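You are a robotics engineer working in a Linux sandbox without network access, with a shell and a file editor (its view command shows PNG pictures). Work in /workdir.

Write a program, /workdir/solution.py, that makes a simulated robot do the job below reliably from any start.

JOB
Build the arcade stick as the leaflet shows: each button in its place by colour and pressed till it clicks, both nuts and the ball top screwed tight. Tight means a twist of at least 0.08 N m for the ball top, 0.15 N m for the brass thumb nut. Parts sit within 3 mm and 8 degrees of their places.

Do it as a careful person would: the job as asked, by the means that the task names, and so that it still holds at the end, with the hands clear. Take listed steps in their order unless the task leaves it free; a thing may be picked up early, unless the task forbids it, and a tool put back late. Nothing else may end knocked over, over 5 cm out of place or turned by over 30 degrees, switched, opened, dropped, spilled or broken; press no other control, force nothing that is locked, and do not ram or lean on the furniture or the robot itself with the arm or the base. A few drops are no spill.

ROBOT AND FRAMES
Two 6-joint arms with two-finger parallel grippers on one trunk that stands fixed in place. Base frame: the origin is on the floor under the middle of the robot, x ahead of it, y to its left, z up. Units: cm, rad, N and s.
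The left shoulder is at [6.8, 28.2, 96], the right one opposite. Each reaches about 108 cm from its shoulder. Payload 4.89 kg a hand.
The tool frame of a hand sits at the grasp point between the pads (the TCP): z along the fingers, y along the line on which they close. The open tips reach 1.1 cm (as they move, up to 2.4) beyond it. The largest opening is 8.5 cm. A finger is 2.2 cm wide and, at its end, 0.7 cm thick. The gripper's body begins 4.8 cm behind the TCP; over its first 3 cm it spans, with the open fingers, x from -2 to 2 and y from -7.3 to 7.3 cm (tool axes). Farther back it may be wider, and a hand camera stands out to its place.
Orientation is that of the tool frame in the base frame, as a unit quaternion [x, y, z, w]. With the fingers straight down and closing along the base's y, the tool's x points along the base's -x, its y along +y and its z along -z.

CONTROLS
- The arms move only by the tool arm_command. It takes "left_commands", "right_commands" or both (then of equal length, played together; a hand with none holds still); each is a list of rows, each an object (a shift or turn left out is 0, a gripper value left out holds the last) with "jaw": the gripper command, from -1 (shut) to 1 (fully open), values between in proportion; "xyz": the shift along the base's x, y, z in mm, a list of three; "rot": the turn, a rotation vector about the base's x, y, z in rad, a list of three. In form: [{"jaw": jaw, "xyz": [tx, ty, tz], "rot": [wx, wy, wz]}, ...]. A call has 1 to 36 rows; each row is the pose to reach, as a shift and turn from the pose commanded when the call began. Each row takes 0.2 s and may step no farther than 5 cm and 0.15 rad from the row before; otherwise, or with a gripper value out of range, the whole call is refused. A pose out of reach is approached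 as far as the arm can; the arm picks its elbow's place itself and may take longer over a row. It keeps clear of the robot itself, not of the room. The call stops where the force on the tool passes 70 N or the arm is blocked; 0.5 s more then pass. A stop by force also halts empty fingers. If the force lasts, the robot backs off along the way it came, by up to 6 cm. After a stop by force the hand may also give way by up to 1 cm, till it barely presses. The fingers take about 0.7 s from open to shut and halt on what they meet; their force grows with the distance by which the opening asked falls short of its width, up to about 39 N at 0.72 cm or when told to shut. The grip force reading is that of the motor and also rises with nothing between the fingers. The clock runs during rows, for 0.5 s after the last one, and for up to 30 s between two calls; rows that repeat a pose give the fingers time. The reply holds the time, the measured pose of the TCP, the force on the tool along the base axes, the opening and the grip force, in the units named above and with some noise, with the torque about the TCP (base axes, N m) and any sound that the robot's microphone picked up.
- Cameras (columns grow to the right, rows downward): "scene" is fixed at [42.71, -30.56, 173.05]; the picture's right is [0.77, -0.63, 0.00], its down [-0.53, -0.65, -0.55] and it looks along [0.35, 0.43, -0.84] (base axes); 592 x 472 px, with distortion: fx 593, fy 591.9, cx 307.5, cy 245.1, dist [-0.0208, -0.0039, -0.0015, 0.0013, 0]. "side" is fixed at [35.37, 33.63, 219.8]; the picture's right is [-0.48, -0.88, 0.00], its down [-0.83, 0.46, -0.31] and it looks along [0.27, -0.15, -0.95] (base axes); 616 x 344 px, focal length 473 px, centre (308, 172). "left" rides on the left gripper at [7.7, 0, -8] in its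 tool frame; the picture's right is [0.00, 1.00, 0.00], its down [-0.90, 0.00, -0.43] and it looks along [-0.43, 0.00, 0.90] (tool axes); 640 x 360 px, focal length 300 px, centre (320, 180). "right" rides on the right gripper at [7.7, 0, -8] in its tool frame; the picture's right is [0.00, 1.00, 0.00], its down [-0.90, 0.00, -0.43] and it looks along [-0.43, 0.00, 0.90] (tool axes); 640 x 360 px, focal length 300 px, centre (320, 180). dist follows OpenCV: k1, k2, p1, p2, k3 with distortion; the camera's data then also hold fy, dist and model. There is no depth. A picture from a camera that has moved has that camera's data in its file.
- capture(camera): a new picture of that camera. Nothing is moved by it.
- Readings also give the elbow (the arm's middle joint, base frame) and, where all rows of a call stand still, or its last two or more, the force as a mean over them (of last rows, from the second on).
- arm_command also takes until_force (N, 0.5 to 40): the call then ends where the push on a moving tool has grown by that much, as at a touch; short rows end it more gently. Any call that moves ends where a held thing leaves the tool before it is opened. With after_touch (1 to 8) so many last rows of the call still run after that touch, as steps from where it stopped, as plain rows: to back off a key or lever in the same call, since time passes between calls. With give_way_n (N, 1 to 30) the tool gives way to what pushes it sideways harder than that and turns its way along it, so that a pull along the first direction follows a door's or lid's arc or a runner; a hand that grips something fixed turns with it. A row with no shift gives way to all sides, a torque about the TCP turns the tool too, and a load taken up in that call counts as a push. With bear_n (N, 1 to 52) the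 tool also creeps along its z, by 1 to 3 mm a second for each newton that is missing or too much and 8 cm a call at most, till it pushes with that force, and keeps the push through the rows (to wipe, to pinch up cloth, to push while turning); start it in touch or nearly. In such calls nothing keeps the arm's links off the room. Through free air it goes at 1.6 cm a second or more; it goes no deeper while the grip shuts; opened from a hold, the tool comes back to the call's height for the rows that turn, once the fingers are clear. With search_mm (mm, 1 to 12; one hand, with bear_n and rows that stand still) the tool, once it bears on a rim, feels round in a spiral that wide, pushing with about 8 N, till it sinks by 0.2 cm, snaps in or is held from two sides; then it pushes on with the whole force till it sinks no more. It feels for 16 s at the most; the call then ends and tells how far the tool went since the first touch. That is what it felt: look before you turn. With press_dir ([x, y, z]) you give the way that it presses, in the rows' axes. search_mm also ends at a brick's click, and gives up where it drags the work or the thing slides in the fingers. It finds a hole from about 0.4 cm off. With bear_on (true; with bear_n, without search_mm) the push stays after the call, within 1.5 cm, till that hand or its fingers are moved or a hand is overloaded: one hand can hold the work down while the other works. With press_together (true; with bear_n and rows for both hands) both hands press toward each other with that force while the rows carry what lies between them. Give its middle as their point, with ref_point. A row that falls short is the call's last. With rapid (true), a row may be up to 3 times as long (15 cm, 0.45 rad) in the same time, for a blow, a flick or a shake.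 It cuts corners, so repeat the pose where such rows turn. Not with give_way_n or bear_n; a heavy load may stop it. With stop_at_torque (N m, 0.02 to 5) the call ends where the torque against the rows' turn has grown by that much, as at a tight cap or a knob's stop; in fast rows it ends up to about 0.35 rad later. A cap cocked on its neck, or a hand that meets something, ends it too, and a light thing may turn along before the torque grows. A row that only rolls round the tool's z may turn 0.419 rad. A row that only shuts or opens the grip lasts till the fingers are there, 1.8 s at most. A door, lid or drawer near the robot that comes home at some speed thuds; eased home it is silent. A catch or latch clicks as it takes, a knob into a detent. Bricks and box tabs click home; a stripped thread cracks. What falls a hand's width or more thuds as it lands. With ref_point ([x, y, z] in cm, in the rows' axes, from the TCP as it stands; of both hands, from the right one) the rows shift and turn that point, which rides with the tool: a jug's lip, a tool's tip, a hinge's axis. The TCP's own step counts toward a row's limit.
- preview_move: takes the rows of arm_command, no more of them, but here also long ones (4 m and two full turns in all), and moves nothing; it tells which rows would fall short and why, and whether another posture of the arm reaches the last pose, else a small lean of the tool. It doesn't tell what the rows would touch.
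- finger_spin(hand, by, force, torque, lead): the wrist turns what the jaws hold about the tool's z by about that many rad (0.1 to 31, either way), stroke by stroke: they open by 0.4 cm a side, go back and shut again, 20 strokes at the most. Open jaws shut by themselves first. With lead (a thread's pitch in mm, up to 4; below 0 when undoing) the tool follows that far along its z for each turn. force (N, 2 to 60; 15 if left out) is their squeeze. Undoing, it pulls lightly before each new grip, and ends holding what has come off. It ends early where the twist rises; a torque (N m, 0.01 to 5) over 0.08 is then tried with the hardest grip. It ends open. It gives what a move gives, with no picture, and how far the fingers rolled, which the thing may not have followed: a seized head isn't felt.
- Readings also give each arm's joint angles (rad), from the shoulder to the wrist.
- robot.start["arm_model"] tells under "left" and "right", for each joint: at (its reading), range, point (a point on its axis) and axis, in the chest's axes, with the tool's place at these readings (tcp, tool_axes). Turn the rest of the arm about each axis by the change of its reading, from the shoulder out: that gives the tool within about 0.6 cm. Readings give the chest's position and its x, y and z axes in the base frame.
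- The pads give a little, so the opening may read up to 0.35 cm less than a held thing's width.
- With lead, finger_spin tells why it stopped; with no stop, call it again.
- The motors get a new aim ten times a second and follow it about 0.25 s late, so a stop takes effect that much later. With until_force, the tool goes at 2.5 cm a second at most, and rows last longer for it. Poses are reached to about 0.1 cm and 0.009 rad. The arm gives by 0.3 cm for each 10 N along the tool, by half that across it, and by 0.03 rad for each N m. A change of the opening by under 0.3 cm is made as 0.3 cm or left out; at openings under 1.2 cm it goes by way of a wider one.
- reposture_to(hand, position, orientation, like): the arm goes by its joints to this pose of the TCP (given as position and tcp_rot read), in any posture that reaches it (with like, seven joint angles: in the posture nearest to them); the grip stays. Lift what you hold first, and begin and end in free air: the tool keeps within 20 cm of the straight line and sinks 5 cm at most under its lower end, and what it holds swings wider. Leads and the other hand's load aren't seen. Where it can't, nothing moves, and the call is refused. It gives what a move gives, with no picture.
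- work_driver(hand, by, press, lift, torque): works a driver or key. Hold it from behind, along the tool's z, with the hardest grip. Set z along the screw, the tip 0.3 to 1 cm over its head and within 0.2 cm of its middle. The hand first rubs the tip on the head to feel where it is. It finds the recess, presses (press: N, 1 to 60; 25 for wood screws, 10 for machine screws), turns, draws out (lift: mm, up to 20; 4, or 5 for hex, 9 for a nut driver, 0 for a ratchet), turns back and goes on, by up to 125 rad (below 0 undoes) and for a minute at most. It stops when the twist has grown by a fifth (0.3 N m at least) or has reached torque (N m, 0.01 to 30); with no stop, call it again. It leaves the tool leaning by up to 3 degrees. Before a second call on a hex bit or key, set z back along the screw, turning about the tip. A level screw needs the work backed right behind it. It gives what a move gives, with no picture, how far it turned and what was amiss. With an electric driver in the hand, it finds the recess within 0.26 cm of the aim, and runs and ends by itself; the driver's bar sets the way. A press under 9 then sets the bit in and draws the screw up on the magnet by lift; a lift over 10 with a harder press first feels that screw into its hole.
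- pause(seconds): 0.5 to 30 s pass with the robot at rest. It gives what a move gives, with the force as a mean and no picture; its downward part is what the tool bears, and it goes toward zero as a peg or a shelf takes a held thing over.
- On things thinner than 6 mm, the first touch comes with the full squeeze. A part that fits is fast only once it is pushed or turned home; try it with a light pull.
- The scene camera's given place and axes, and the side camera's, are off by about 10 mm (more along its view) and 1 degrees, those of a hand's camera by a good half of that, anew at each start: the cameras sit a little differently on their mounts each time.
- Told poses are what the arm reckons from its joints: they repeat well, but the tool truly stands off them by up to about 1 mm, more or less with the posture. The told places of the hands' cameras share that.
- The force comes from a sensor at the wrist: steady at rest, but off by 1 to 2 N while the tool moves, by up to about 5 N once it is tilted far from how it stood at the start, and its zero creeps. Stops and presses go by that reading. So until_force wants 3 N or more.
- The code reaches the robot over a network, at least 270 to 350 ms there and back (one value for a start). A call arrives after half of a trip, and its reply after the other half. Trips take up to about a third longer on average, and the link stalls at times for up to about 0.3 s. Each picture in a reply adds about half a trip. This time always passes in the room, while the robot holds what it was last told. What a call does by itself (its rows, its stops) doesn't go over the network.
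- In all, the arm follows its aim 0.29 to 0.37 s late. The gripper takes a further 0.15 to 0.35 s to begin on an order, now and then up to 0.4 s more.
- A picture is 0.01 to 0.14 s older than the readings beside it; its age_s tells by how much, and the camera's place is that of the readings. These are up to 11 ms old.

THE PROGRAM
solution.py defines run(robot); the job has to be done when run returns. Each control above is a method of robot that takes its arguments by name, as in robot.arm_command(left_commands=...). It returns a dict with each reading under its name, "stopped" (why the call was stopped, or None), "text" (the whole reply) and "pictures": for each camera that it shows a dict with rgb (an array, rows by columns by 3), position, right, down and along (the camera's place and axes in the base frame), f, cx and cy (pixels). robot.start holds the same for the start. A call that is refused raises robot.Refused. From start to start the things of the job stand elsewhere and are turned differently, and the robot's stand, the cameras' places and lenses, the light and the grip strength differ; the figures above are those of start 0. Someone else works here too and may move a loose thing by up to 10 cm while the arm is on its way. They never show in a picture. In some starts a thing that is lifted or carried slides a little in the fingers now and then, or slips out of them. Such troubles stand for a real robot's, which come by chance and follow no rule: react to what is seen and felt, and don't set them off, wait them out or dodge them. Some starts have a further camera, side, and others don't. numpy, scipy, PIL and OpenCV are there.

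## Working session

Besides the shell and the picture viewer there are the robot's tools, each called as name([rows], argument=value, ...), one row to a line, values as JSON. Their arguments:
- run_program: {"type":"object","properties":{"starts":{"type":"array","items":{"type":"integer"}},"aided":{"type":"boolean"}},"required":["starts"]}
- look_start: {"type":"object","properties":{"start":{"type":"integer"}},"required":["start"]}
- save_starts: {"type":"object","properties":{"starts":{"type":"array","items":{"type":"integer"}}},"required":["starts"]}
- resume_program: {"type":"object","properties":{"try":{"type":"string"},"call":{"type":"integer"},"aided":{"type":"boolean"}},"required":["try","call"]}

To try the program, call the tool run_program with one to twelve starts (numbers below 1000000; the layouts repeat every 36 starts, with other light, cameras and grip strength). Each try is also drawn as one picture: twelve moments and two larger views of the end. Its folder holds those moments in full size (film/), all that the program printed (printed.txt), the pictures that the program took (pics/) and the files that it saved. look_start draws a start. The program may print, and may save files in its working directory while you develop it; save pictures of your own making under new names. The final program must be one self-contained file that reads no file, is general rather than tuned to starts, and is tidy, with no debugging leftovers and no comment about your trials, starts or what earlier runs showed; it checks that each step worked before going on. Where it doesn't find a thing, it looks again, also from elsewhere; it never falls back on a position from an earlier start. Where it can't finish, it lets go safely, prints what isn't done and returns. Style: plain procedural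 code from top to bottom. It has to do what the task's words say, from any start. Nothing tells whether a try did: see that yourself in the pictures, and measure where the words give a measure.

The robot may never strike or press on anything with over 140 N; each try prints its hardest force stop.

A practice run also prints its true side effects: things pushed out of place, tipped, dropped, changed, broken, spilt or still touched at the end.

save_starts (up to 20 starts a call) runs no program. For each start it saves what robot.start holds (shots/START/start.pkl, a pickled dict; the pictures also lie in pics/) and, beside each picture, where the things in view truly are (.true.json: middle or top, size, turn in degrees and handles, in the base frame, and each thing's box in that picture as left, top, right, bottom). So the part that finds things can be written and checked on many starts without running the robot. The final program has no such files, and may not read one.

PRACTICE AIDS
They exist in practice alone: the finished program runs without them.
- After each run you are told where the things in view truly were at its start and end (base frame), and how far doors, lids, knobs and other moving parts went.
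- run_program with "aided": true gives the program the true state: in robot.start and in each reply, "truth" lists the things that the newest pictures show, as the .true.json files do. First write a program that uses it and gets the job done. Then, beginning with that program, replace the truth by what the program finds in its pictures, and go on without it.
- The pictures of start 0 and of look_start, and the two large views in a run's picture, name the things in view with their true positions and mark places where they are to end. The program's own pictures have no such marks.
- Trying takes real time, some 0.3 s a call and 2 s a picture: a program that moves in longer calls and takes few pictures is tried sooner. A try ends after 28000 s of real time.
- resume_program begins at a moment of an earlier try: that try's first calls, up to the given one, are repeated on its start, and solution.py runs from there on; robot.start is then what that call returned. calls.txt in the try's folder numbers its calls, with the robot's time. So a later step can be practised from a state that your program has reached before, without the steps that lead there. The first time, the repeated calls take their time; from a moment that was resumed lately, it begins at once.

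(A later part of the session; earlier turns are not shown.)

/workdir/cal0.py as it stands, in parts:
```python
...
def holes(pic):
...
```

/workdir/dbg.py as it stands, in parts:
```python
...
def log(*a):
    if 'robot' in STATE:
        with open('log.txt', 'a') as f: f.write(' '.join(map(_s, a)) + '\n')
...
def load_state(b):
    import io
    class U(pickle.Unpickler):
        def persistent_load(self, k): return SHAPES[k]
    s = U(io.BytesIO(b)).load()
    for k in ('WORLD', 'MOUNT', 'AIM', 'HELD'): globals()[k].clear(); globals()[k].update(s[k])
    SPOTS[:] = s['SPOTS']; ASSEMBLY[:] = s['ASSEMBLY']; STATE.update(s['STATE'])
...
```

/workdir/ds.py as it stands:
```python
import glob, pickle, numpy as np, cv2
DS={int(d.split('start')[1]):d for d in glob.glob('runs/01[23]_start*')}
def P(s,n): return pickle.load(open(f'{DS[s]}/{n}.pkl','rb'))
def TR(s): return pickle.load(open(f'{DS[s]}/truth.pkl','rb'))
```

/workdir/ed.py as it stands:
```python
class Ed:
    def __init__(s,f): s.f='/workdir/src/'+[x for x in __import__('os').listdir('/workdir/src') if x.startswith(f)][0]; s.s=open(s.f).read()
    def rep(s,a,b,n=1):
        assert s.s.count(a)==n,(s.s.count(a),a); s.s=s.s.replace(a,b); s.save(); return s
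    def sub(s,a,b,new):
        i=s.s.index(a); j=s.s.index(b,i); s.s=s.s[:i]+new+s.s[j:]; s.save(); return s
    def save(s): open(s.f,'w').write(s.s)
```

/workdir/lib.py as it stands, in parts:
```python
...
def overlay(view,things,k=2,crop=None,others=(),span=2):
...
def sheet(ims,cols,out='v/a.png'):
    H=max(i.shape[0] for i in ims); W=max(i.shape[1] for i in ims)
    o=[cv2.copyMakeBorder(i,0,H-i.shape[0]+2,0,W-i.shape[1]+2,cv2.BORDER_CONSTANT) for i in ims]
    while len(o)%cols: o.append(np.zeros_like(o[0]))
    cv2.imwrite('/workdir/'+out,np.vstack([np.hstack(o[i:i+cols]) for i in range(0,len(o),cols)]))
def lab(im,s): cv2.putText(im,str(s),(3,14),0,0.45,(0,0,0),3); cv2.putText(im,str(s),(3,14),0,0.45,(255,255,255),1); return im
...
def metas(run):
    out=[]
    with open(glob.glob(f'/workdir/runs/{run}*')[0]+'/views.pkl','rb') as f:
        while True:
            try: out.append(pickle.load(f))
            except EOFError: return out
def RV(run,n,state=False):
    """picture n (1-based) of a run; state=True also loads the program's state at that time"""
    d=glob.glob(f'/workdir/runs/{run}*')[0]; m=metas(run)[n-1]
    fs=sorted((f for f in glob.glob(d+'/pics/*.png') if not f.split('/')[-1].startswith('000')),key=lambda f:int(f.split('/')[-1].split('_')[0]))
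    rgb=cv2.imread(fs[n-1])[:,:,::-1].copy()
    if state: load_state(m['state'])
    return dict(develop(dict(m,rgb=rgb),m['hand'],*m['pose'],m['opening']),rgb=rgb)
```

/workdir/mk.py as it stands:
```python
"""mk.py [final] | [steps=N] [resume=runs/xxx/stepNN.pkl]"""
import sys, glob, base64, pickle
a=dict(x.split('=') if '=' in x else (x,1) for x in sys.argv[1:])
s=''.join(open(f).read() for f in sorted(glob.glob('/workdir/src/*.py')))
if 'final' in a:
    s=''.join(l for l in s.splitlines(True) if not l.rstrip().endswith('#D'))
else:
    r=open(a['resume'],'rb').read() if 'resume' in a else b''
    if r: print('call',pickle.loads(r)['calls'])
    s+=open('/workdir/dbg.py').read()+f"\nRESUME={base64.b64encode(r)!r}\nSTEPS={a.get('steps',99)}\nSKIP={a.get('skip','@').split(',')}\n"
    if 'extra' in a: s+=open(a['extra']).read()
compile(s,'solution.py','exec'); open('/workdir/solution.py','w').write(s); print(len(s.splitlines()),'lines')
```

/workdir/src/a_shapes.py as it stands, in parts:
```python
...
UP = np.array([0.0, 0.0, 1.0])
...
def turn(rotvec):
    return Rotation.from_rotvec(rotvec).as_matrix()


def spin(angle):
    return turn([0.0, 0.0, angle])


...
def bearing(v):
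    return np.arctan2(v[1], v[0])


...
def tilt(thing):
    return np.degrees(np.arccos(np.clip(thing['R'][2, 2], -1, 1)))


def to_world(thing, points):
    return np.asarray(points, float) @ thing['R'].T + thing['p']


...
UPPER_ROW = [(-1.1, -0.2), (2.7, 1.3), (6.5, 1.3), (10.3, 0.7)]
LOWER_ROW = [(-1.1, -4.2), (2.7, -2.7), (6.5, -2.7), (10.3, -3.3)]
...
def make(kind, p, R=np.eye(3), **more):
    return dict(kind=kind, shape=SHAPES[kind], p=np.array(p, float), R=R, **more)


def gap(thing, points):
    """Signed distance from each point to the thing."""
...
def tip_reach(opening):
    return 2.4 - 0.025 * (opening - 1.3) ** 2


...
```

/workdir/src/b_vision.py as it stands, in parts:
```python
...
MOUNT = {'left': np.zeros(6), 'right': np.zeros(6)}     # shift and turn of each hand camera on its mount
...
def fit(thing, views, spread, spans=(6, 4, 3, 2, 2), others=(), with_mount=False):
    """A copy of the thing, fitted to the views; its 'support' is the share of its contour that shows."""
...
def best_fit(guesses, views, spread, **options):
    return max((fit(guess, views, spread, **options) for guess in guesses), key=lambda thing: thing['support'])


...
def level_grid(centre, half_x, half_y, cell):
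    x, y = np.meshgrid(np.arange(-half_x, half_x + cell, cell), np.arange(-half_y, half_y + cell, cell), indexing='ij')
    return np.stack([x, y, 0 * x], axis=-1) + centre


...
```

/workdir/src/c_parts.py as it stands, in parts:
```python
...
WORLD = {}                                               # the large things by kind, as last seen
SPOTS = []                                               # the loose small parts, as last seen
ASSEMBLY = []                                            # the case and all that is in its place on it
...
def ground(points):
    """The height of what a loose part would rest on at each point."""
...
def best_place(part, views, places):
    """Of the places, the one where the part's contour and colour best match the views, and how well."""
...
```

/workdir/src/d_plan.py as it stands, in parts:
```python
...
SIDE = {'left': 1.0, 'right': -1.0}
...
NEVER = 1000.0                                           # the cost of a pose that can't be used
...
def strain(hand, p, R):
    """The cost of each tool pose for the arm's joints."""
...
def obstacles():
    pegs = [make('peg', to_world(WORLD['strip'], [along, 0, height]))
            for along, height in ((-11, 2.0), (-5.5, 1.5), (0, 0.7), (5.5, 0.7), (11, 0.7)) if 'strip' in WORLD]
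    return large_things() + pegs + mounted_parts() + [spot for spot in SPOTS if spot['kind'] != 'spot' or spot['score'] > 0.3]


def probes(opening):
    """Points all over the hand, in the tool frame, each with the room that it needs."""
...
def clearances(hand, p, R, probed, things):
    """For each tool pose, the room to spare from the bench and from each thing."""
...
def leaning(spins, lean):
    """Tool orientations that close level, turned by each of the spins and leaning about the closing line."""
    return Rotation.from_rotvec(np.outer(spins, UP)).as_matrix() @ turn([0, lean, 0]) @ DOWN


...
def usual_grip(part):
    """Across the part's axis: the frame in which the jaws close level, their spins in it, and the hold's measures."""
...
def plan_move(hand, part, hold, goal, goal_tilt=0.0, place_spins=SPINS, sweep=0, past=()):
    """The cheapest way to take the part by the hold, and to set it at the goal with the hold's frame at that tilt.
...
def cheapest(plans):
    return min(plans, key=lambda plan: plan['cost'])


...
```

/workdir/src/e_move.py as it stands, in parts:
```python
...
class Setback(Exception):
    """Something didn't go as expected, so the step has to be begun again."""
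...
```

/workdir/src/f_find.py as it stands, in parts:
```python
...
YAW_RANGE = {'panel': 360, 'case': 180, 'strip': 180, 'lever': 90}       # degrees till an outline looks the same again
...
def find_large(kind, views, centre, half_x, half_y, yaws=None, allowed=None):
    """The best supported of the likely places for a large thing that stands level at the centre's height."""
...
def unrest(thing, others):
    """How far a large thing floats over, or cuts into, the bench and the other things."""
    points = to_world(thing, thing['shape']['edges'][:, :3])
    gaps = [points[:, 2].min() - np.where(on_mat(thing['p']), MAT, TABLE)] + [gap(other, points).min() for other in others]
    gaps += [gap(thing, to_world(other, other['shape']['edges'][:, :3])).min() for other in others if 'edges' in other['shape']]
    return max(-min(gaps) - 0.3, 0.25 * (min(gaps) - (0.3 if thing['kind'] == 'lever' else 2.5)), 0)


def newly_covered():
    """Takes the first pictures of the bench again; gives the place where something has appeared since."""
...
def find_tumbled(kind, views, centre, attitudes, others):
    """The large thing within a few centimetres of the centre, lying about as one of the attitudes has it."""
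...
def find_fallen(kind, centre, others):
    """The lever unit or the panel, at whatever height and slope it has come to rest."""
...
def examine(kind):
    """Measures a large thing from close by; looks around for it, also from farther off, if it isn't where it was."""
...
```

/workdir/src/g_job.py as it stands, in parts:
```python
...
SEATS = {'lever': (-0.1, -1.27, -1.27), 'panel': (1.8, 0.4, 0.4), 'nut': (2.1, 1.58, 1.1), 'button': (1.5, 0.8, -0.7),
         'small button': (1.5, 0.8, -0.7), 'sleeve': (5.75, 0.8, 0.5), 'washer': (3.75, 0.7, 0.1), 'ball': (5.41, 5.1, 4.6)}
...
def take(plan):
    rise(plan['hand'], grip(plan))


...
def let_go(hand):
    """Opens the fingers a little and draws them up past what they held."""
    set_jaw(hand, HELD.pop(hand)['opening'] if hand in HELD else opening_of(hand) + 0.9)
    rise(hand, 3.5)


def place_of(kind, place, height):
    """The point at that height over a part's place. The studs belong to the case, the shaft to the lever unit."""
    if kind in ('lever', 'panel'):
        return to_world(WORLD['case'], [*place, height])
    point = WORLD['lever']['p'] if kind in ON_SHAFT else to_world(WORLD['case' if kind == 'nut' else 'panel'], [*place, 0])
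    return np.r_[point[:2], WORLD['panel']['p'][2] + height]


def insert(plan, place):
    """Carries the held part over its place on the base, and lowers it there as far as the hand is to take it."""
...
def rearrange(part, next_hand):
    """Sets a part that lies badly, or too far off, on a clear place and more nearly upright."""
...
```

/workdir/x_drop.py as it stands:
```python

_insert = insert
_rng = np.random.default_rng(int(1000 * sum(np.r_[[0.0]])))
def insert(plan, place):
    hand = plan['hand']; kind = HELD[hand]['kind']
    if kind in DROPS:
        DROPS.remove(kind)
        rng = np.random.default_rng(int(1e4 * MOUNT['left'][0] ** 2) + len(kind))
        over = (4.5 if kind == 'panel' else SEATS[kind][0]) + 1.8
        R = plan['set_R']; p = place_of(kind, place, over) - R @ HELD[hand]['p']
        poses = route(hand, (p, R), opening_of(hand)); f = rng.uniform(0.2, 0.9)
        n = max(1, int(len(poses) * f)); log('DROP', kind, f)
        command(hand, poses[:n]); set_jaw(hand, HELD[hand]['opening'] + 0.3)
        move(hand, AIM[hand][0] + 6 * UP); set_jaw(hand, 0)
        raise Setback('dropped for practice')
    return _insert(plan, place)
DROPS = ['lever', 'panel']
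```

```bash
cd /workdir && grep -n "stopped\|blocked" runs/021_start9/moves.txt | cut -c1-330 | head -4; cat > t9.py <<'E'
from lib import *
ims=[]
for r,n in (('021_start0',46),('021_start9',59)):
    v=RV(r,n); load_state(metas(r)[n]['state']); th=WORLD['panel']; ims.append(lab(overlay(v,[th],1),r))
    for u,vv in ((-1.1,-2.2),(2.7,-.7),(6.5,-.7)):
      for depth in (2.0,1.0):
        out=[]
        for a in (0,np.pi):
            R=th['R']@leaning([a],0); p=to_world(th,[u,vv,-.2])-R[:,:,2]*(tip_reach(1)-depth)
            things=[t for t in obstacles() if t is not th]
            bad=[(t['kind'],round(float(clearances('left',p,R,probes(2.9),[t])[-1,0]),2)) for t in things]
            out.append((round(float(strain('left',p,R)[0]),1),[b for b in bad if b[1]<0.3]))
        print(r,u,depth,out)
ims.append(lab(RV('021_start18',30)['rgb'][::-1,::-1,::-1].copy(),'18')); ims.append(lab(RV('021_start3',30)['rgb'][::-1,::-1,::-1].copy(),'3'))
sheet(ims,2)
E
python3 t9.py
```

```text
71:116 308.10 left 18 () {'until_force': 4.0} [80.81 18.7  81.13] miss [0.04 0.05 1.14] [ 0.02 -0.31  0.05] F (-1.40 -0.30 1.10) w 5.00 stopped in row 10 (left hand): the force on the tool changed by as much as was asked; the commanded pose now lies on the row's line, as far along as the tool got (stopped in row 10 (left hand): 
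72:117 311.70 left 3 () {'bear_n': 8, 'search_mm': 4, 'press_dir': [0, 0, -1]} [80.72 18.74 80.1 ] miss [-0.09  0.04 -1.03] [-0.26 -0.05 -0.11] F (-1.80 -1.20 0.70) w 5.00 stopped in row 3 (left hand): it sank and bears again, or is held from two sides; the commanded pose is now the measured one (the left tool went since the fir
021_start0 -1.1 2.0 [(0.2, [('case', -0.48)]), (0.1, [('case', -0.48)])]
021_start0 -1.1 1.0 [(0.2, [('case', -0.1)]), (0.1, [('case', -0.1)])]
021_start0 2.7 2.0 [(0.2, [('case', -0.1)]), (0.1, [('case', -0.1)])]
021_start0 2.7 1.0 [(0.2, []), (0.1, [])]
021_start0 6.5 2.0 [(0.2, [('lever', -0.19)]), (0.1, [('lever', -0.19)])]
021_start0 6.5 1.0 [(0.2, [('lever', -0.06)]), (0.1, [('lever', -0.06)])]
021_start9 -1.1 2.0 [(0.2, [('case', -0.59)]), (0.1, [('case', -0.59)])]
021_start9 -1.1 1.0 [(0.2, [('case', 0.28)]), (0.1, [('case', 0.28)])]
021_start9 2.7 2.0 [(0.2, []), (0.2, [])]
021_start9 2.7 1.0 [(0.2, []), (0.1, [])]
021_start9 6.5 2.0 [(0.2, []), (0.2, [])]
021_start9 6.5 1.0 [(0.2, []), (0.2, [])]
```

View /workdir/v/a.png

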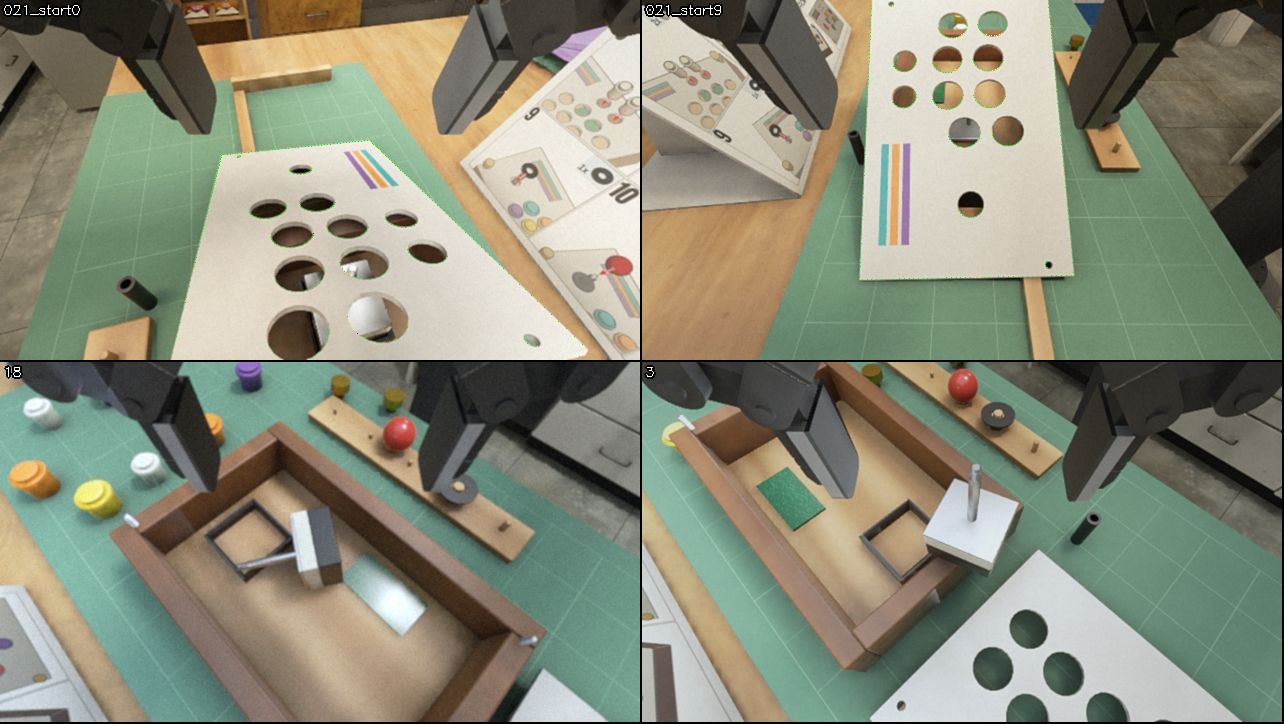

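```bash
cd /workdir && sed -n '44,50p' runs/021_start9/moves.txt | cut -c1-420; cat > e1.py <<'E'
from ed import Ed
f=Ed('f')
f.sub('''def find_tumbled(''','''def find_fallen(''','''def find_tumbled(kind, views, centre, attitudes, others):
    """The large thing within a few centimetres of the centre, lying about as one of the attitudes has it."""
    fits = []
    for _ in range(2):
        places = np.vstack([level_grid(centre + height * UP, 3.5, 3.5, 0.25).reshape(-1, 3) for height in np.arange(-4.8, 4.9, 0.3)])
        guesses = [make(kind, centre, R) for R in attitudes]
        for guess in guesses:
            guess['p'], guess['merit'] = best_place(guess, views, places)
        for guess in sorted(guesses, key=lambda guess: 0.1 * unrest(guess, others) - guess['merit'])[:12]:
            found = fit(guess, views, [1, 1, 1, 0.2, 0.2, 0.2], (9, 6, 4, 4, 3, 3, 2, 2, 2), others)
            fits.append(dict(found, support=found['support'] - unrest(found, others)))
        best = max(fits, key=lambda found: found['support'])
        log('tumbled', kind, best['p'], tilt(best), best['support'], unrest(best, others))  #D
        if best['support'] > 0.6:
            break
        centre = best['p']
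    return best


''')
f.rep('''        centre = newly_covered()
''','''        centre = newly_covered()
        centre[2] = ground(centre + level_grid(0 * UP, 1.5, 1.5, 1.5)).mean() + 3.0
''')
f.rep('''    if kind == 'case':
        guesses += [dict(guess, R=guess['R'] @ spin(np.pi)) for guess in guesses]
''','''    if kind == 'case' and np.ptp(yaws) > 2:
        guesses += [dict(guess, R=guess['R'] @ spin(np.pi)) for guess in guesses]
''')
f.rep('''    if yaws is None:
        yaws = np.radians(np.arange(0, YAW_RANGE[kind], 3))
''','''    if yaws is None:
        yaws = np.radians(np.arange(0, YAW_RANGE[kind], 3))
''')
f.sub('''        yaws = bearing(thing['R'][:, 0]) + np.radians(np.arange(-45, 46, 3))
        found = find_large''','''        rough = further''','''        found = fit(thing, views, [0.3, 0.3, 0.03, 1e-4, 1e-4, 0.02], others=others)
        if found['support'] < 0.68:
            yaws = bearing(thing['R'][:, 0]) + np.radians(np.arange(-45, 46, 3))
            moved = find_large(kind, views, thing['p'], 13 + further, 13 + further, yaws if mounted else None)
            moved = fit(moved, views, [0.5, 0.5, 0.03, 1e-4, 1e-4, 0.05], (4, 3, 2, 2), others)
            found = moved if moved['support'] > found['support'] + 0.1 else found
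''')
g=Ed('g')
g.rep('''    room = np.min([gap(thing, grid + 0.9 * UP) for thing in obstacles() + [dict(WORLD['stand'], p=WORLD['stand']['p'] - 1.5 * UP)]
                   if thing is not near], axis=0)
''','''    room = np.min([gap(thing, grid + rise * UP) for thing in obstacles() if thing is not near for rise in (0.9, 2.4)], axis=0)
    room -= 4.0 * (near['kind'] == 'lever')
''')
g.rep('''    else:
        if slope >= 105:''','''    elif part['kind'] == 'lever':
        ways.append((usual_grip(part), np.pi / 2, rests(turn([0, np.pi / 2, 0])), 5))
    else:
        if slope >= 105:''')
g.rep('''                for hand in SIDE:
                    plan = plan_move(hand, part, hold, goal, goal_tilt)''','''                for hand in (hand for hand in SIDE if MOUNT[hand].any()):
                    plan = plan_move(hand, part, hold, goal, goal_tilt)''')
g.rep('''    let_go(hand)
    SPOTS.append(dict(placed, turn=1))
''','''    let_go(hand)
    if kind == 'lever':
        WORLD[kind] = placed
    else:
        SPOTS.append(dict(placed, turn=1))
''')
g.sub('''def mount_large(''','''    take(plan)
    insert(plan, place)
    WORLD[kind] = placed''','''def plan_large(thing, goal):
    """The lever unit fits any of four ways round. The panel fits one way, and is held through two of its holes."""
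    yaw, hold = bearing(WORLD['case']['R'][:, 0]), usual_grip(thing)
    if thing['kind'] == 'lever':
        return plan_move('left', thing, hold, goal, 0.0, yaw + hold['spins'])
    plans = []
    for off_middle, web in enumerate(np.mean([UPPER_ROW, LOWER_ROW], axis=0)[:3]):
        for depth in (2.0, 1.0):
            for way in (0, np.pi):
                hold.update(point=to_world(thing, [*web, -0.2]), depth=depth, spins=[way])
                plan = plan_move('left', thing, hold, goal, 0.0, [yaw + way], past=['lever'])
                plans.append(dict(plan, cost=plan['cost'] + 2 * off_middle + 3 * (2 - depth)))
    return cheapest(plans)


def mount_large(kind, place):
    """Sets the lever unit into its socket, or the panel onto the studs."""
    for _ in range(4):
        thing, case = examine(kind), examine('case')
        plan = plan_large(thing, place_of(kind, place, SEATS[kind][1]))
        if plan['cost'] < NEVER:
            break
        if kind == 'lever':
            rearrange(thing, 'left')
    else:
        raise Setback(f'the {kind} can not be reached')
''')
E
python3 e1.py; grep -n "set_p = \|rests = " src/*.py
```

```text
75 190.50 left 4 () {} [81.32 19.47 87.37] miss [ 0.01 -0.05 -0.01] [-0.09  0.07 -0.24] F (0.70 1.30 -2.70) w 5.00 None ()
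76 194.10 left 13 () {} [81.   19.23 84.35] miss [0.19 0.11 1.02] [-0.76 -0.17 -0.17] F (-2.40 3.60 16.40) w 5.00 None ()
77 195.50 left 2 () {} [80.81 19.17 85.28] miss [-0.19 -0.06 -1.07] [0.76 0.38 0.16] F (-1.50 -1.20 -2.10) w 5.00 None ()
78 199.10 left 13 () {} [81.36 19.45 84.43] miss [ 0.06 -0.05  0.  ] [-0.05 -0.3   0.37] F (0.80 1.30 -2.00) w 5.00 None ()
79 203.20 left 16 () {'until_force': 5.0} [81.38 19.46 81.71] miss [ 0.08 -0.04  0.28] [-0.28 -0.45  0.27] F (0.20 1.50 2.70) w 5.00 None ()
80 205.20 left 1 {0: 5.9} {} [81.36 19.46 81.71] miss [ 0.06 -0.04  0.28] [-0.28 -0.45  0.27] F (-0.40 1.60 -0.30) w 5.97 None ()
81 206.70 left 3 () {} [81.31 19.48 84.95] miss [ 0.01 -0.02  0.02] [-0.26 -0.03  0.21] F (0.80 1.80 -0.80) w 5.97 None ()
src/d_plan.py:174:        set_p = goal - set_R @ ((part['p'] - p[i]) @ R[i])
src/g_job.py:165:    rests = lambda R: [place + reach_along(dict(part, R=R), -UP) * UP for place in places]
```

```bash
cd /workdir && python3 - <<'E'
from ed import Ed
f=Ed('f')
f.rep('''        found = fit(thing, views, [0.3, 0.3, 0.03, 1e-4, 1e-4, 0.02], others=others)
''','''        guesses = [thing] + [dict(thing, R=thing['R'] @ spin(np.pi))] * (kind == 'case' and len(ASSEMBLY) == 1)
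        found = best_fit(guesses, views, [0.4, 0.4, 0.05, 1e-4, 1e-4, 0.03], spans=(7, 5, 4, 3, 2, 2), others=others)
''')
Ed('f').rep("[0.5, 0.5, 0.03, 1e-4, 1e-4, 0.05]","[0.5, 0.5, 0.05, 1e-4, 1e-4, 0.05]")
E
python3 mk.py steps=3 extra=x_drop.py
```

```text
1868 lines
```

run_program(starts=[1,3,0,9,18])

```text
start 1: the program ran to its end; ended at 280 s after 116 calls; force stops 0; side effects: none; picture: runs/022_start1/film.png
truly, at the start (base frame, cm): arcade stick case middle [76.4, 25.0, 78.9], turned -90.0 degrees; lever unit middle [53.8, 60.2, 79.8], turned -6.0 degrees; button panel middle [77.4, 56.0, 78.0], turned -90.0 degrees; shaft sleeve middle [53.7, 45.9, 77.7], turned -122.0 degrees; dust washer middle [58.9, 28.5, 77.9], turned -90.0 degrees; arcade button middle [92.6, -14.7, 76.8], turned 148.0 degrees; arcade button middle [72.1, 5.6, 77.1], turned 25.0 degrees; arcade button middle [84.4, 4.5, 77.1], turned -90.0 degrees; arcade button middle [77.8, -10.5, 77.1], turned 3.0 degrees; arcade button middle [72.2, -2.6, 77.1], turned 175.0 degrees; arcade button middle [76.9, -2.3, 77.1], turned -90.0 degrees; arcade button middle [79.3, -23.9, 76.6], turned 141.0 degrees; arcade button middle [92.4, -4.5, 76.9], turned -178.0 degrees; small arcade button middle [86.3, -7.6, 77.1], turned -124.0 degrees; small arcade button middle [76.9, 4.5, 77.1], turned -90.0 degrees; ball top middle [65.7, 22.1, 77.3], turned -8.0 degrees
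truly, at the end (base frame, cm): arcade stick case middle [76.4, 25.0, 78.9], turned -90.0 degrees; lever unit middle [75.8, 32.7, 80.6], turned -180.0 degrees; button panel middle [76.4, 25.1, 81.0], turned -90.0 degrees; shaft sleeve middle [53.7, 45.9, 77.7], turned -122.0 degrees; dust washer middle [58.9, 28.5, 77.9], turned -90.0 degrees; arcade button middle [92.6, -14.7, 76.8], turned 148.0 degrees; arcade button middle [72.1, 5.6, 77.1], turned 25.0 degrees; arcade button middle [84.4, 4.5, 77.1], turned -90.0 degrees; arcade button middle [77.8, -10.5, 77.1], turned 3.0 degrees; arcade button middle [72.2, -2.6, 77.1], turned 175.0 degrees; arcade button middle [76.9, -2.3, 77.1], turned -90.0 degrees; arcade button middle [79.3, -23.9, 76.6], turned 141.0 degrees; arcade button middle [92.4, -4.5, 76.9], turned -178.0 degrees; small arcade button middle [86.3, -7.6, 77.1], turned -124.0 degrees; small arcade button middle [76.9, 4.5, 77.1], turned -90.0 degrees; ball top middle [65.7, 22.1, 77.3], turned -8.0 degrees
Trouble with the lever unit: dropped for practice.
Trouble with the panel: dropped for practice.
The arcade stick is built.

start 3: the program ran to its end; ended at 370 s after 135 calls; force stops 0; side effects: none; picture: runs/022_start3/film.png
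truly, at the start (base frame, cm): arcade stick case middle [86.4, 5.0, 78.9], turned -90.0 degrees; lever unit middle [71.6, 37.6, 79.8], turned -167.0 degrees; button panel middle [87.4, 36.0, 78.0], turned -90.0 degrees; shaft sleeve middle [73.6, 23.6, 77.7], turned 153.0 degrees; dust washer middle [68.9, 8.5, 77.9], turned -90.0 degrees; arcade button middle [96.5, -39.6, 77.1], turned -1.0 degrees; arcade button middle [79.4, -15.5, 77.1], turned -90.0 degrees; arcade button middle [95.0, -12.4, 77.1], turned 161.0 degrees; arcade button middle [84.9, -27.4, 77.1], turned -102.0 degrees; arcade button middle [79.4, -22.3, 77.1], turned -90.0 degrees; arcade button middle [86.9, -22.3, 77.1], turned -90.0 degrees; arcade button middle [82.8, -36.5, 77.1], turned -70.0 degrees; arcade button middle [102.7, -21.0, 76.8], turned -47.0 degrees; small arcade button middle [98.1, -27.8, 77.1], turned -31.0 degrees; small arcade button middle [87.4, -13.1, 77.1], turned 153.0 degrees; ball top middle [68.9, 3.0, 78.3], turned -90.0 degrees
truly, at the end (base frame, cm): arcade stick case middle [86.2, 5.1, 78.9], turned -88.0 degrees; lever unit middle [85.3, 12.9, 80.6], turned 92.0 degrees; button panel middle [86.2, 5.1, 81.0], turned -88.0 degrees; shaft sleeve middle [73.6, 23.6, 77.7], turned 153.0 degrees; dust washer middle [68.9, 8.5, 77.9], turned -90.0 degrees; arcade button middle [96.5, -39.6, 77.1], turned -1.0 degrees; arcade button middle [79.4, -15.5, 77.1], turned -90.0 degrees; arcade button middle [95.0, -12.4, 77.1], turned 161.0 degrees; arcade button middle [84.9, -27.4, 77.1], turned -102.0 degrees; arcade button middle [79.4, -22.3, 77.1], turned -90.0 degrees; arcade button middle [86.9, -22.3, 77.1], turned -90.0 degrees; arcade button middle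 [82.8, -36.5, 77.1], turned -70.0 degrees; arcade button middle [102.7, -21.0, 76.8], turned -47.0 degrees; small arcade button middle [98.1, -27.8, 77.1], turned -31.0 degrees; small arcade button middle [87.4, -13.1, 77.1], turned 153.0 degrees; ball top middle [68.9, 3.0, 78.3], turned -90.0 degrees
Trouble with the lever unit: dropped for practice.
Trouble with the panel: dropped for practice.
The arcade stick is built.

start 0: the program ran to its end; ended at 371 s after 135 calls; force stops 0; side effects: none; picture: runs/022_start0/film.png
truly, at the start (base frame, cm): arcade stick case middle [86.4, 20.0, 78.9], turned -90.0 degrees; lever unit middle [65.6, 60.1, 79.8], turned -164.0 degrees; button panel middle [87.4, 51.0, 78.0], turned -90.0 degrees; shaft sleeve middle [70.6, 32.9, 77.7], turned 31.0 degrees; dust washer middle [68.9, 23.5, 77.9], turned -90.0 degrees; arcade button middle [94.5, -17.3, 77.1], turned -135.0 degrees; arcade button middle [76.5, 0.5, 77.1], turned 100.0 degrees; arcade button middle [94.4, -0.5, 77.1], turned -90.0 degrees; arcade button middle [83.4, -12.1, 77.1], turned -88.0 degrees; arcade button middle [79.4, -7.3, 77.1], turned -90.0 degrees; arcade button middle [86.9, -7.3, 77.1], turned -90.0 degrees; arcade button middle [89.7, -28.8, 76.6], turned 17.0 degrees; arcade button middle [94.4, -7.3, 77.1], turned -90.0 degrees; small arcade button middle [100.9, -9.7, 77.1], turned 14.0 degrees; small arcade button middle [86.9, -0.5, 77.1], turned -90.0 degrees; ball top middle [68.9, 18.0, 78.3], turned -90.0 degrees
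truly, at the end (base frame, cm): arcade stick case middle [86.4, 20.0, 78.9], turned -90.0 degrees; lever unit middle [85.8, 27.8, 80.6], turned 90.0 degrees; button panel middle [86.4, 20.0, 81.0], turned -90.0 degrees; shaft sleeve middle [70.6, 32.9, 77.7], turned 31.0 degrees; dust washer middle [68.9, 23.5, 77.9], turned -90.0 degrees; arcade button middle [94.5, -17.3, 77.1], turned -135.0 degrees; arcade button middle [76.5, 0.5, 77.1], turned 100.0 degrees; arcade button middle [94.4, -0.5, 77.1], turned -90.0 degrees; arcade button middle [83.4, -12.1, 77.1], turned -88.0 degrees; arcade button middle [79.4, -7.3, 77.1], turned -90.0 degrees; arcade button middle [86.9, -7.3, 77.1], turned -90.0 degrees; arcade button middle [89.7, -28.8, 76.6], turned 17.0 degrees; arcade button middle [94.4, -7.3, 77.1], turned -90.0 degrees; small arcade button middle [100.9, -9.7, 77.1], turned 14.0 degrees; small arcade button middle [86.9, -0.5, 77.1], turned -90.0 degrees; ball top middle [68.9, 18.0, 78.3], turned -90.0 degrees
Trouble with the lever unit: dropped for practice.
Trouble with the panel: dropped for practice.
The arcade stick is built.

start 9: the program ran to its end; ended at 321 s after 131 calls; force stops 0; side effects: none; picture: runs/022_start9/film.png
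truly, at the start (base frame, cm): arcade stick case middle [81.3, 11.9, 78.9], turned -90.0 degrees; lever unit middle [66.1, 48.4, 79.8], turned 107.0 degrees; button panel middle [82.4, 42.9, 78.0], turned -90.0 degrees; shaft sleeve middle [93.1, 21.6, 77.7], turned -161.0 degrees; dust washer middle [63.8, 15.4, 77.9], turned -90.0 degrees; arcade button middle [83.7, -35.8, 76.6], turned 156.0 degrees; arcade button middle [68.1, -8.1, 77.1], turned 72.0 degrees; arcade button middle [89.2, -8.7, 77.1], turned -90.0 degrees; arcade button middle [81.6, -22.2, 77.1], turned -90.0 degrees; arcade button middle [68.6, -16.0, 77.1], turned 168.0 degrees; arcade button middle [81.6, -15.4, 77.1], turned -90.0 degrees; arcade button middle [71.4, -25.7, 77.1], turned 124.0 degrees; arcade button middle [93.9, -14.1, 77.1], turned -42.0 degrees; small arcade button middle [86.8, -22.2, 77.1], turned 94.0 degrees; small arcade button middle [81.7, -8.6, 77.1], turned -90.0 degrees; ball top middle [63.7, 9.9, 78.3], turned -90.0 degrees
truly, at the end (base frame, cm): arcade stick case middle [81.3, 11.9, 78.9], turned -90.0 degrees; lever unit middle [80.7, 19.6, 80.6], turned 0.0 degrees; button panel middle [81.3, 11.9, 81.0], turned -91.0 degrees; shaft sleeve middle [93.1, 21.6, 77.7], turned -161.0 degrees; dust washer middle [63.8, 15.4, 77.9], turned -90.0 degrees; arcade button middle [83.7, -35.8, 76.6], turned 156.0 degrees; arcade button middle [68.1, -8.1, 77.1], turned 72.0 degrees; arcade button middle [89.2, -8.7, 77.1], turned -90.0 degrees; arcade button middle [81.6, -22.2, 77.1], turned -90.0 degrees; arcade button middle [68.6, -16.0, 77.1], turned 168.0 degrees; arcade button middle [81.6, -15.4, 77.1], turned -90.0 degrees; arcade button middle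 [71.4, -25.7, 77.1], turned 124.0 degrees; arcade button middle [93.9, -14.1, 77.1], turned -42.0 degrees; small arcade button middle [86.8, -22.2, 77.1], turned 94.0 degrees; small arcade button middle [81.7, -8.6, 77.1], turned -90.0 degrees; ball top middle [63.8, 9.9, 78.3], turned -90.0 degrees
Trouble with the lever unit: dropped for practice.
Trouble with the panel: dropped for practice.
The arcade stick is built.

start 18: the program ran to its end; ended at 357 s after 136 calls; force stops 0; side effects: none; picture: runs/022_start18/film.png
truly, at the start (base frame, cm): arcade stick case middle [81.1, 25.9, 78.9], turned 89.0 degrees; lever unit middle [60.0, 51.4, 79.8], turned -138.0 degrees; button panel middle [82.4, 56.0, 78.0], turned -90.0 degrees; shaft sleeve middle [93.8, 34.2, 77.7], turned 42.0 degrees; dust washer middle [63.9, 28.5, 77.9], turned -90.0 degrees; arcade button middle [86.3, -22.0, 76.9], turned 41.0 degrees; arcade button middle [76.4, 4.6, 77.1], turned -74.0 degrees; arcade button middle [89.4, 4.5, 77.1], turned -90.0 degrees; arcade button middle [81.0, -9.9, 77.1], turned 178.0 degrees; arcade button middle [67.1, 0.2, 77.1], turned 153.0 degrees; arcade button middle [78.0, -1.7, 77.1], turned 103.0 degrees; arcade button middle [80.1, -15.4, 77.1], turned 141.0 degrees; arcade button middle [92.8, -2.3, 77.1], turned -78.0 degrees; small arcade button middle [88.3, -11.0, 77.1], turned -116.0 degrees; small arcade button middle [83.9, 4.6, 77.1], turned 105.0 degrees; ball top middle [62.9, 20.3, 78.3], turned -15.0 degrees
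truly, at the end (base frame, cm): arcade stick case middle [80.9, 25.9, 78.9], turned 88.0 degrees; lever unit middle [81.3, 18.1, 80.6], turned -2.0 degrees; button panel middle [80.9, 25.9, 81.0], turned 88.0 degrees; shaft sleeve middle [93.8, 34.2, 77.7], turned 42.0 degrees; dust washer middle [63.9, 28.5, 77.9], turned -90.0 degrees; arcade button middle [86.3, -22.0, 76.9], turned 41.0 degrees; arcade button middle [76.4, 4.6, 77.1], turned -74.0 degrees; arcade button middle [89.4, 4.5, 77.1], turned -90.0 degrees; arcade button middle [81.0, -9.9, 77.1], turned 178.0 degrees; arcade button middle [67.1, 0.2, 77.1], turned 153.0 degrees; arcade button middle [78.0, -1.7, 77.1], turned 103.0 degrees; arcade button middle [80.1, -15.4, 77.1], turned 141.0 degrees; arcade button middle [92.8, -2.3, 77.1], turned -78.0 degrees; small arcade button middle [88.3, -11.0, 77.1], turned -116.0 degrees; small arcade button middle [83.9, 4.6, 77.1], turned 105.0 degrees; ball top middle [62.9, 20.3, 78.3], turned -15.0 degrees
Trouble with the lever unit: dropped for practice.
Trouble with the panel: dropped for practice.
The arcade stick is built.
```

```bash
cd /workdir && for s in 1 3 0 9 18; do grep -E "^tumbled|^take|^rearr|^placed|searched" runs/022_start$s/log.txt | sed 's/ cost.*//; s/\[ */[/g; s/  */ /g' | tr '\n' ';' | cut -c1-520; echo; done; python3 mk.py
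```

```text
take left lever lean [0. 0. 0.];take left lever lean [0. 0. 0.];placed lever [-0.01 -0.02 -0.04] 179.65 0.79;take left panel lean [0. 0. 0.];tumbled panel [76.56 42.94 81.32] 21.30 0.86 0;take left panel lean [21.3 0. 0. ];placed panel [-0.01 0.05 -0.07] -0.14 0.86;

take left lever lean [0. 0. 0.];tumbled lever [85.01 13.94 80.71] 0.25 0.85 0;take left lever lean [0.25 0. 0. ]; searched -0.12 [-0.44 0. -0.12];placed lever [-0. -0.01 -0.05] 90.86 0.76;take left panel lean [0. 0. 0.];tumbled panel [86.38 8.82 84.39] 13.29 0.90 0;take left panel lean [13.29 0. 0. ];placed panel [0.03 -0.05 -0.09] 0.23 0.88;

take left lever lean [0. 0. 0.];tumbled lever [83.81 38.98 80.67] 89.81 0.58 0;tumbled lever [83.81 38.98 80.67] 89.83 0.59 0;take left lever lean [59.83 -30. 0. ];placed lever [0.02 0.02 -0.04] 180.37 0.78;take left panel lean [0. 0. 0.];tumbled panel [85.85 35.29 82.09] 23.96 0.86 0;take left panel lean [23.96 0. 0. ];placed panel [-0.01 -0.01 -0.01] -0.28 0.88;

take left lever lean [0. 0. 0.];tumbled lever [65.14 40.42 78.14] 90.00 0.52 0;tumbled lever [65.14 40.42 78.14] 90.00 0.52 0;take left lever lean [48. 42. 0.]; searched -0.10 [-0. 0.02 -0.1 ];placed lever [0.02 -0.05 -0.06] 179.85 0.78;take left panel lean [0. 0. 0.];take left panel lean [0.11 0. 0. ];placed panel [0.01 -0.01 -0.02] -0.30 0.91;

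take left lever lean [0. 0. 0.];tumbled lever [77.23 24.83 79.81] 3.53 0.80 0;take left lever lean [5.42 6. 0. ]; searched -0.06 [-0.27 0.1 -0.06];placed lever [-0.05 0. 0.03] -180.97 0.82;take left panel lean [0. 0. 0.];tumbled panel [80.21 35.28 82.16] 5.08 0.79 0;take left panel lean [5.08 0. 0. ];placed panel [0.06 -0.01 0. ] -0.10 0.86;

1851 lines
```

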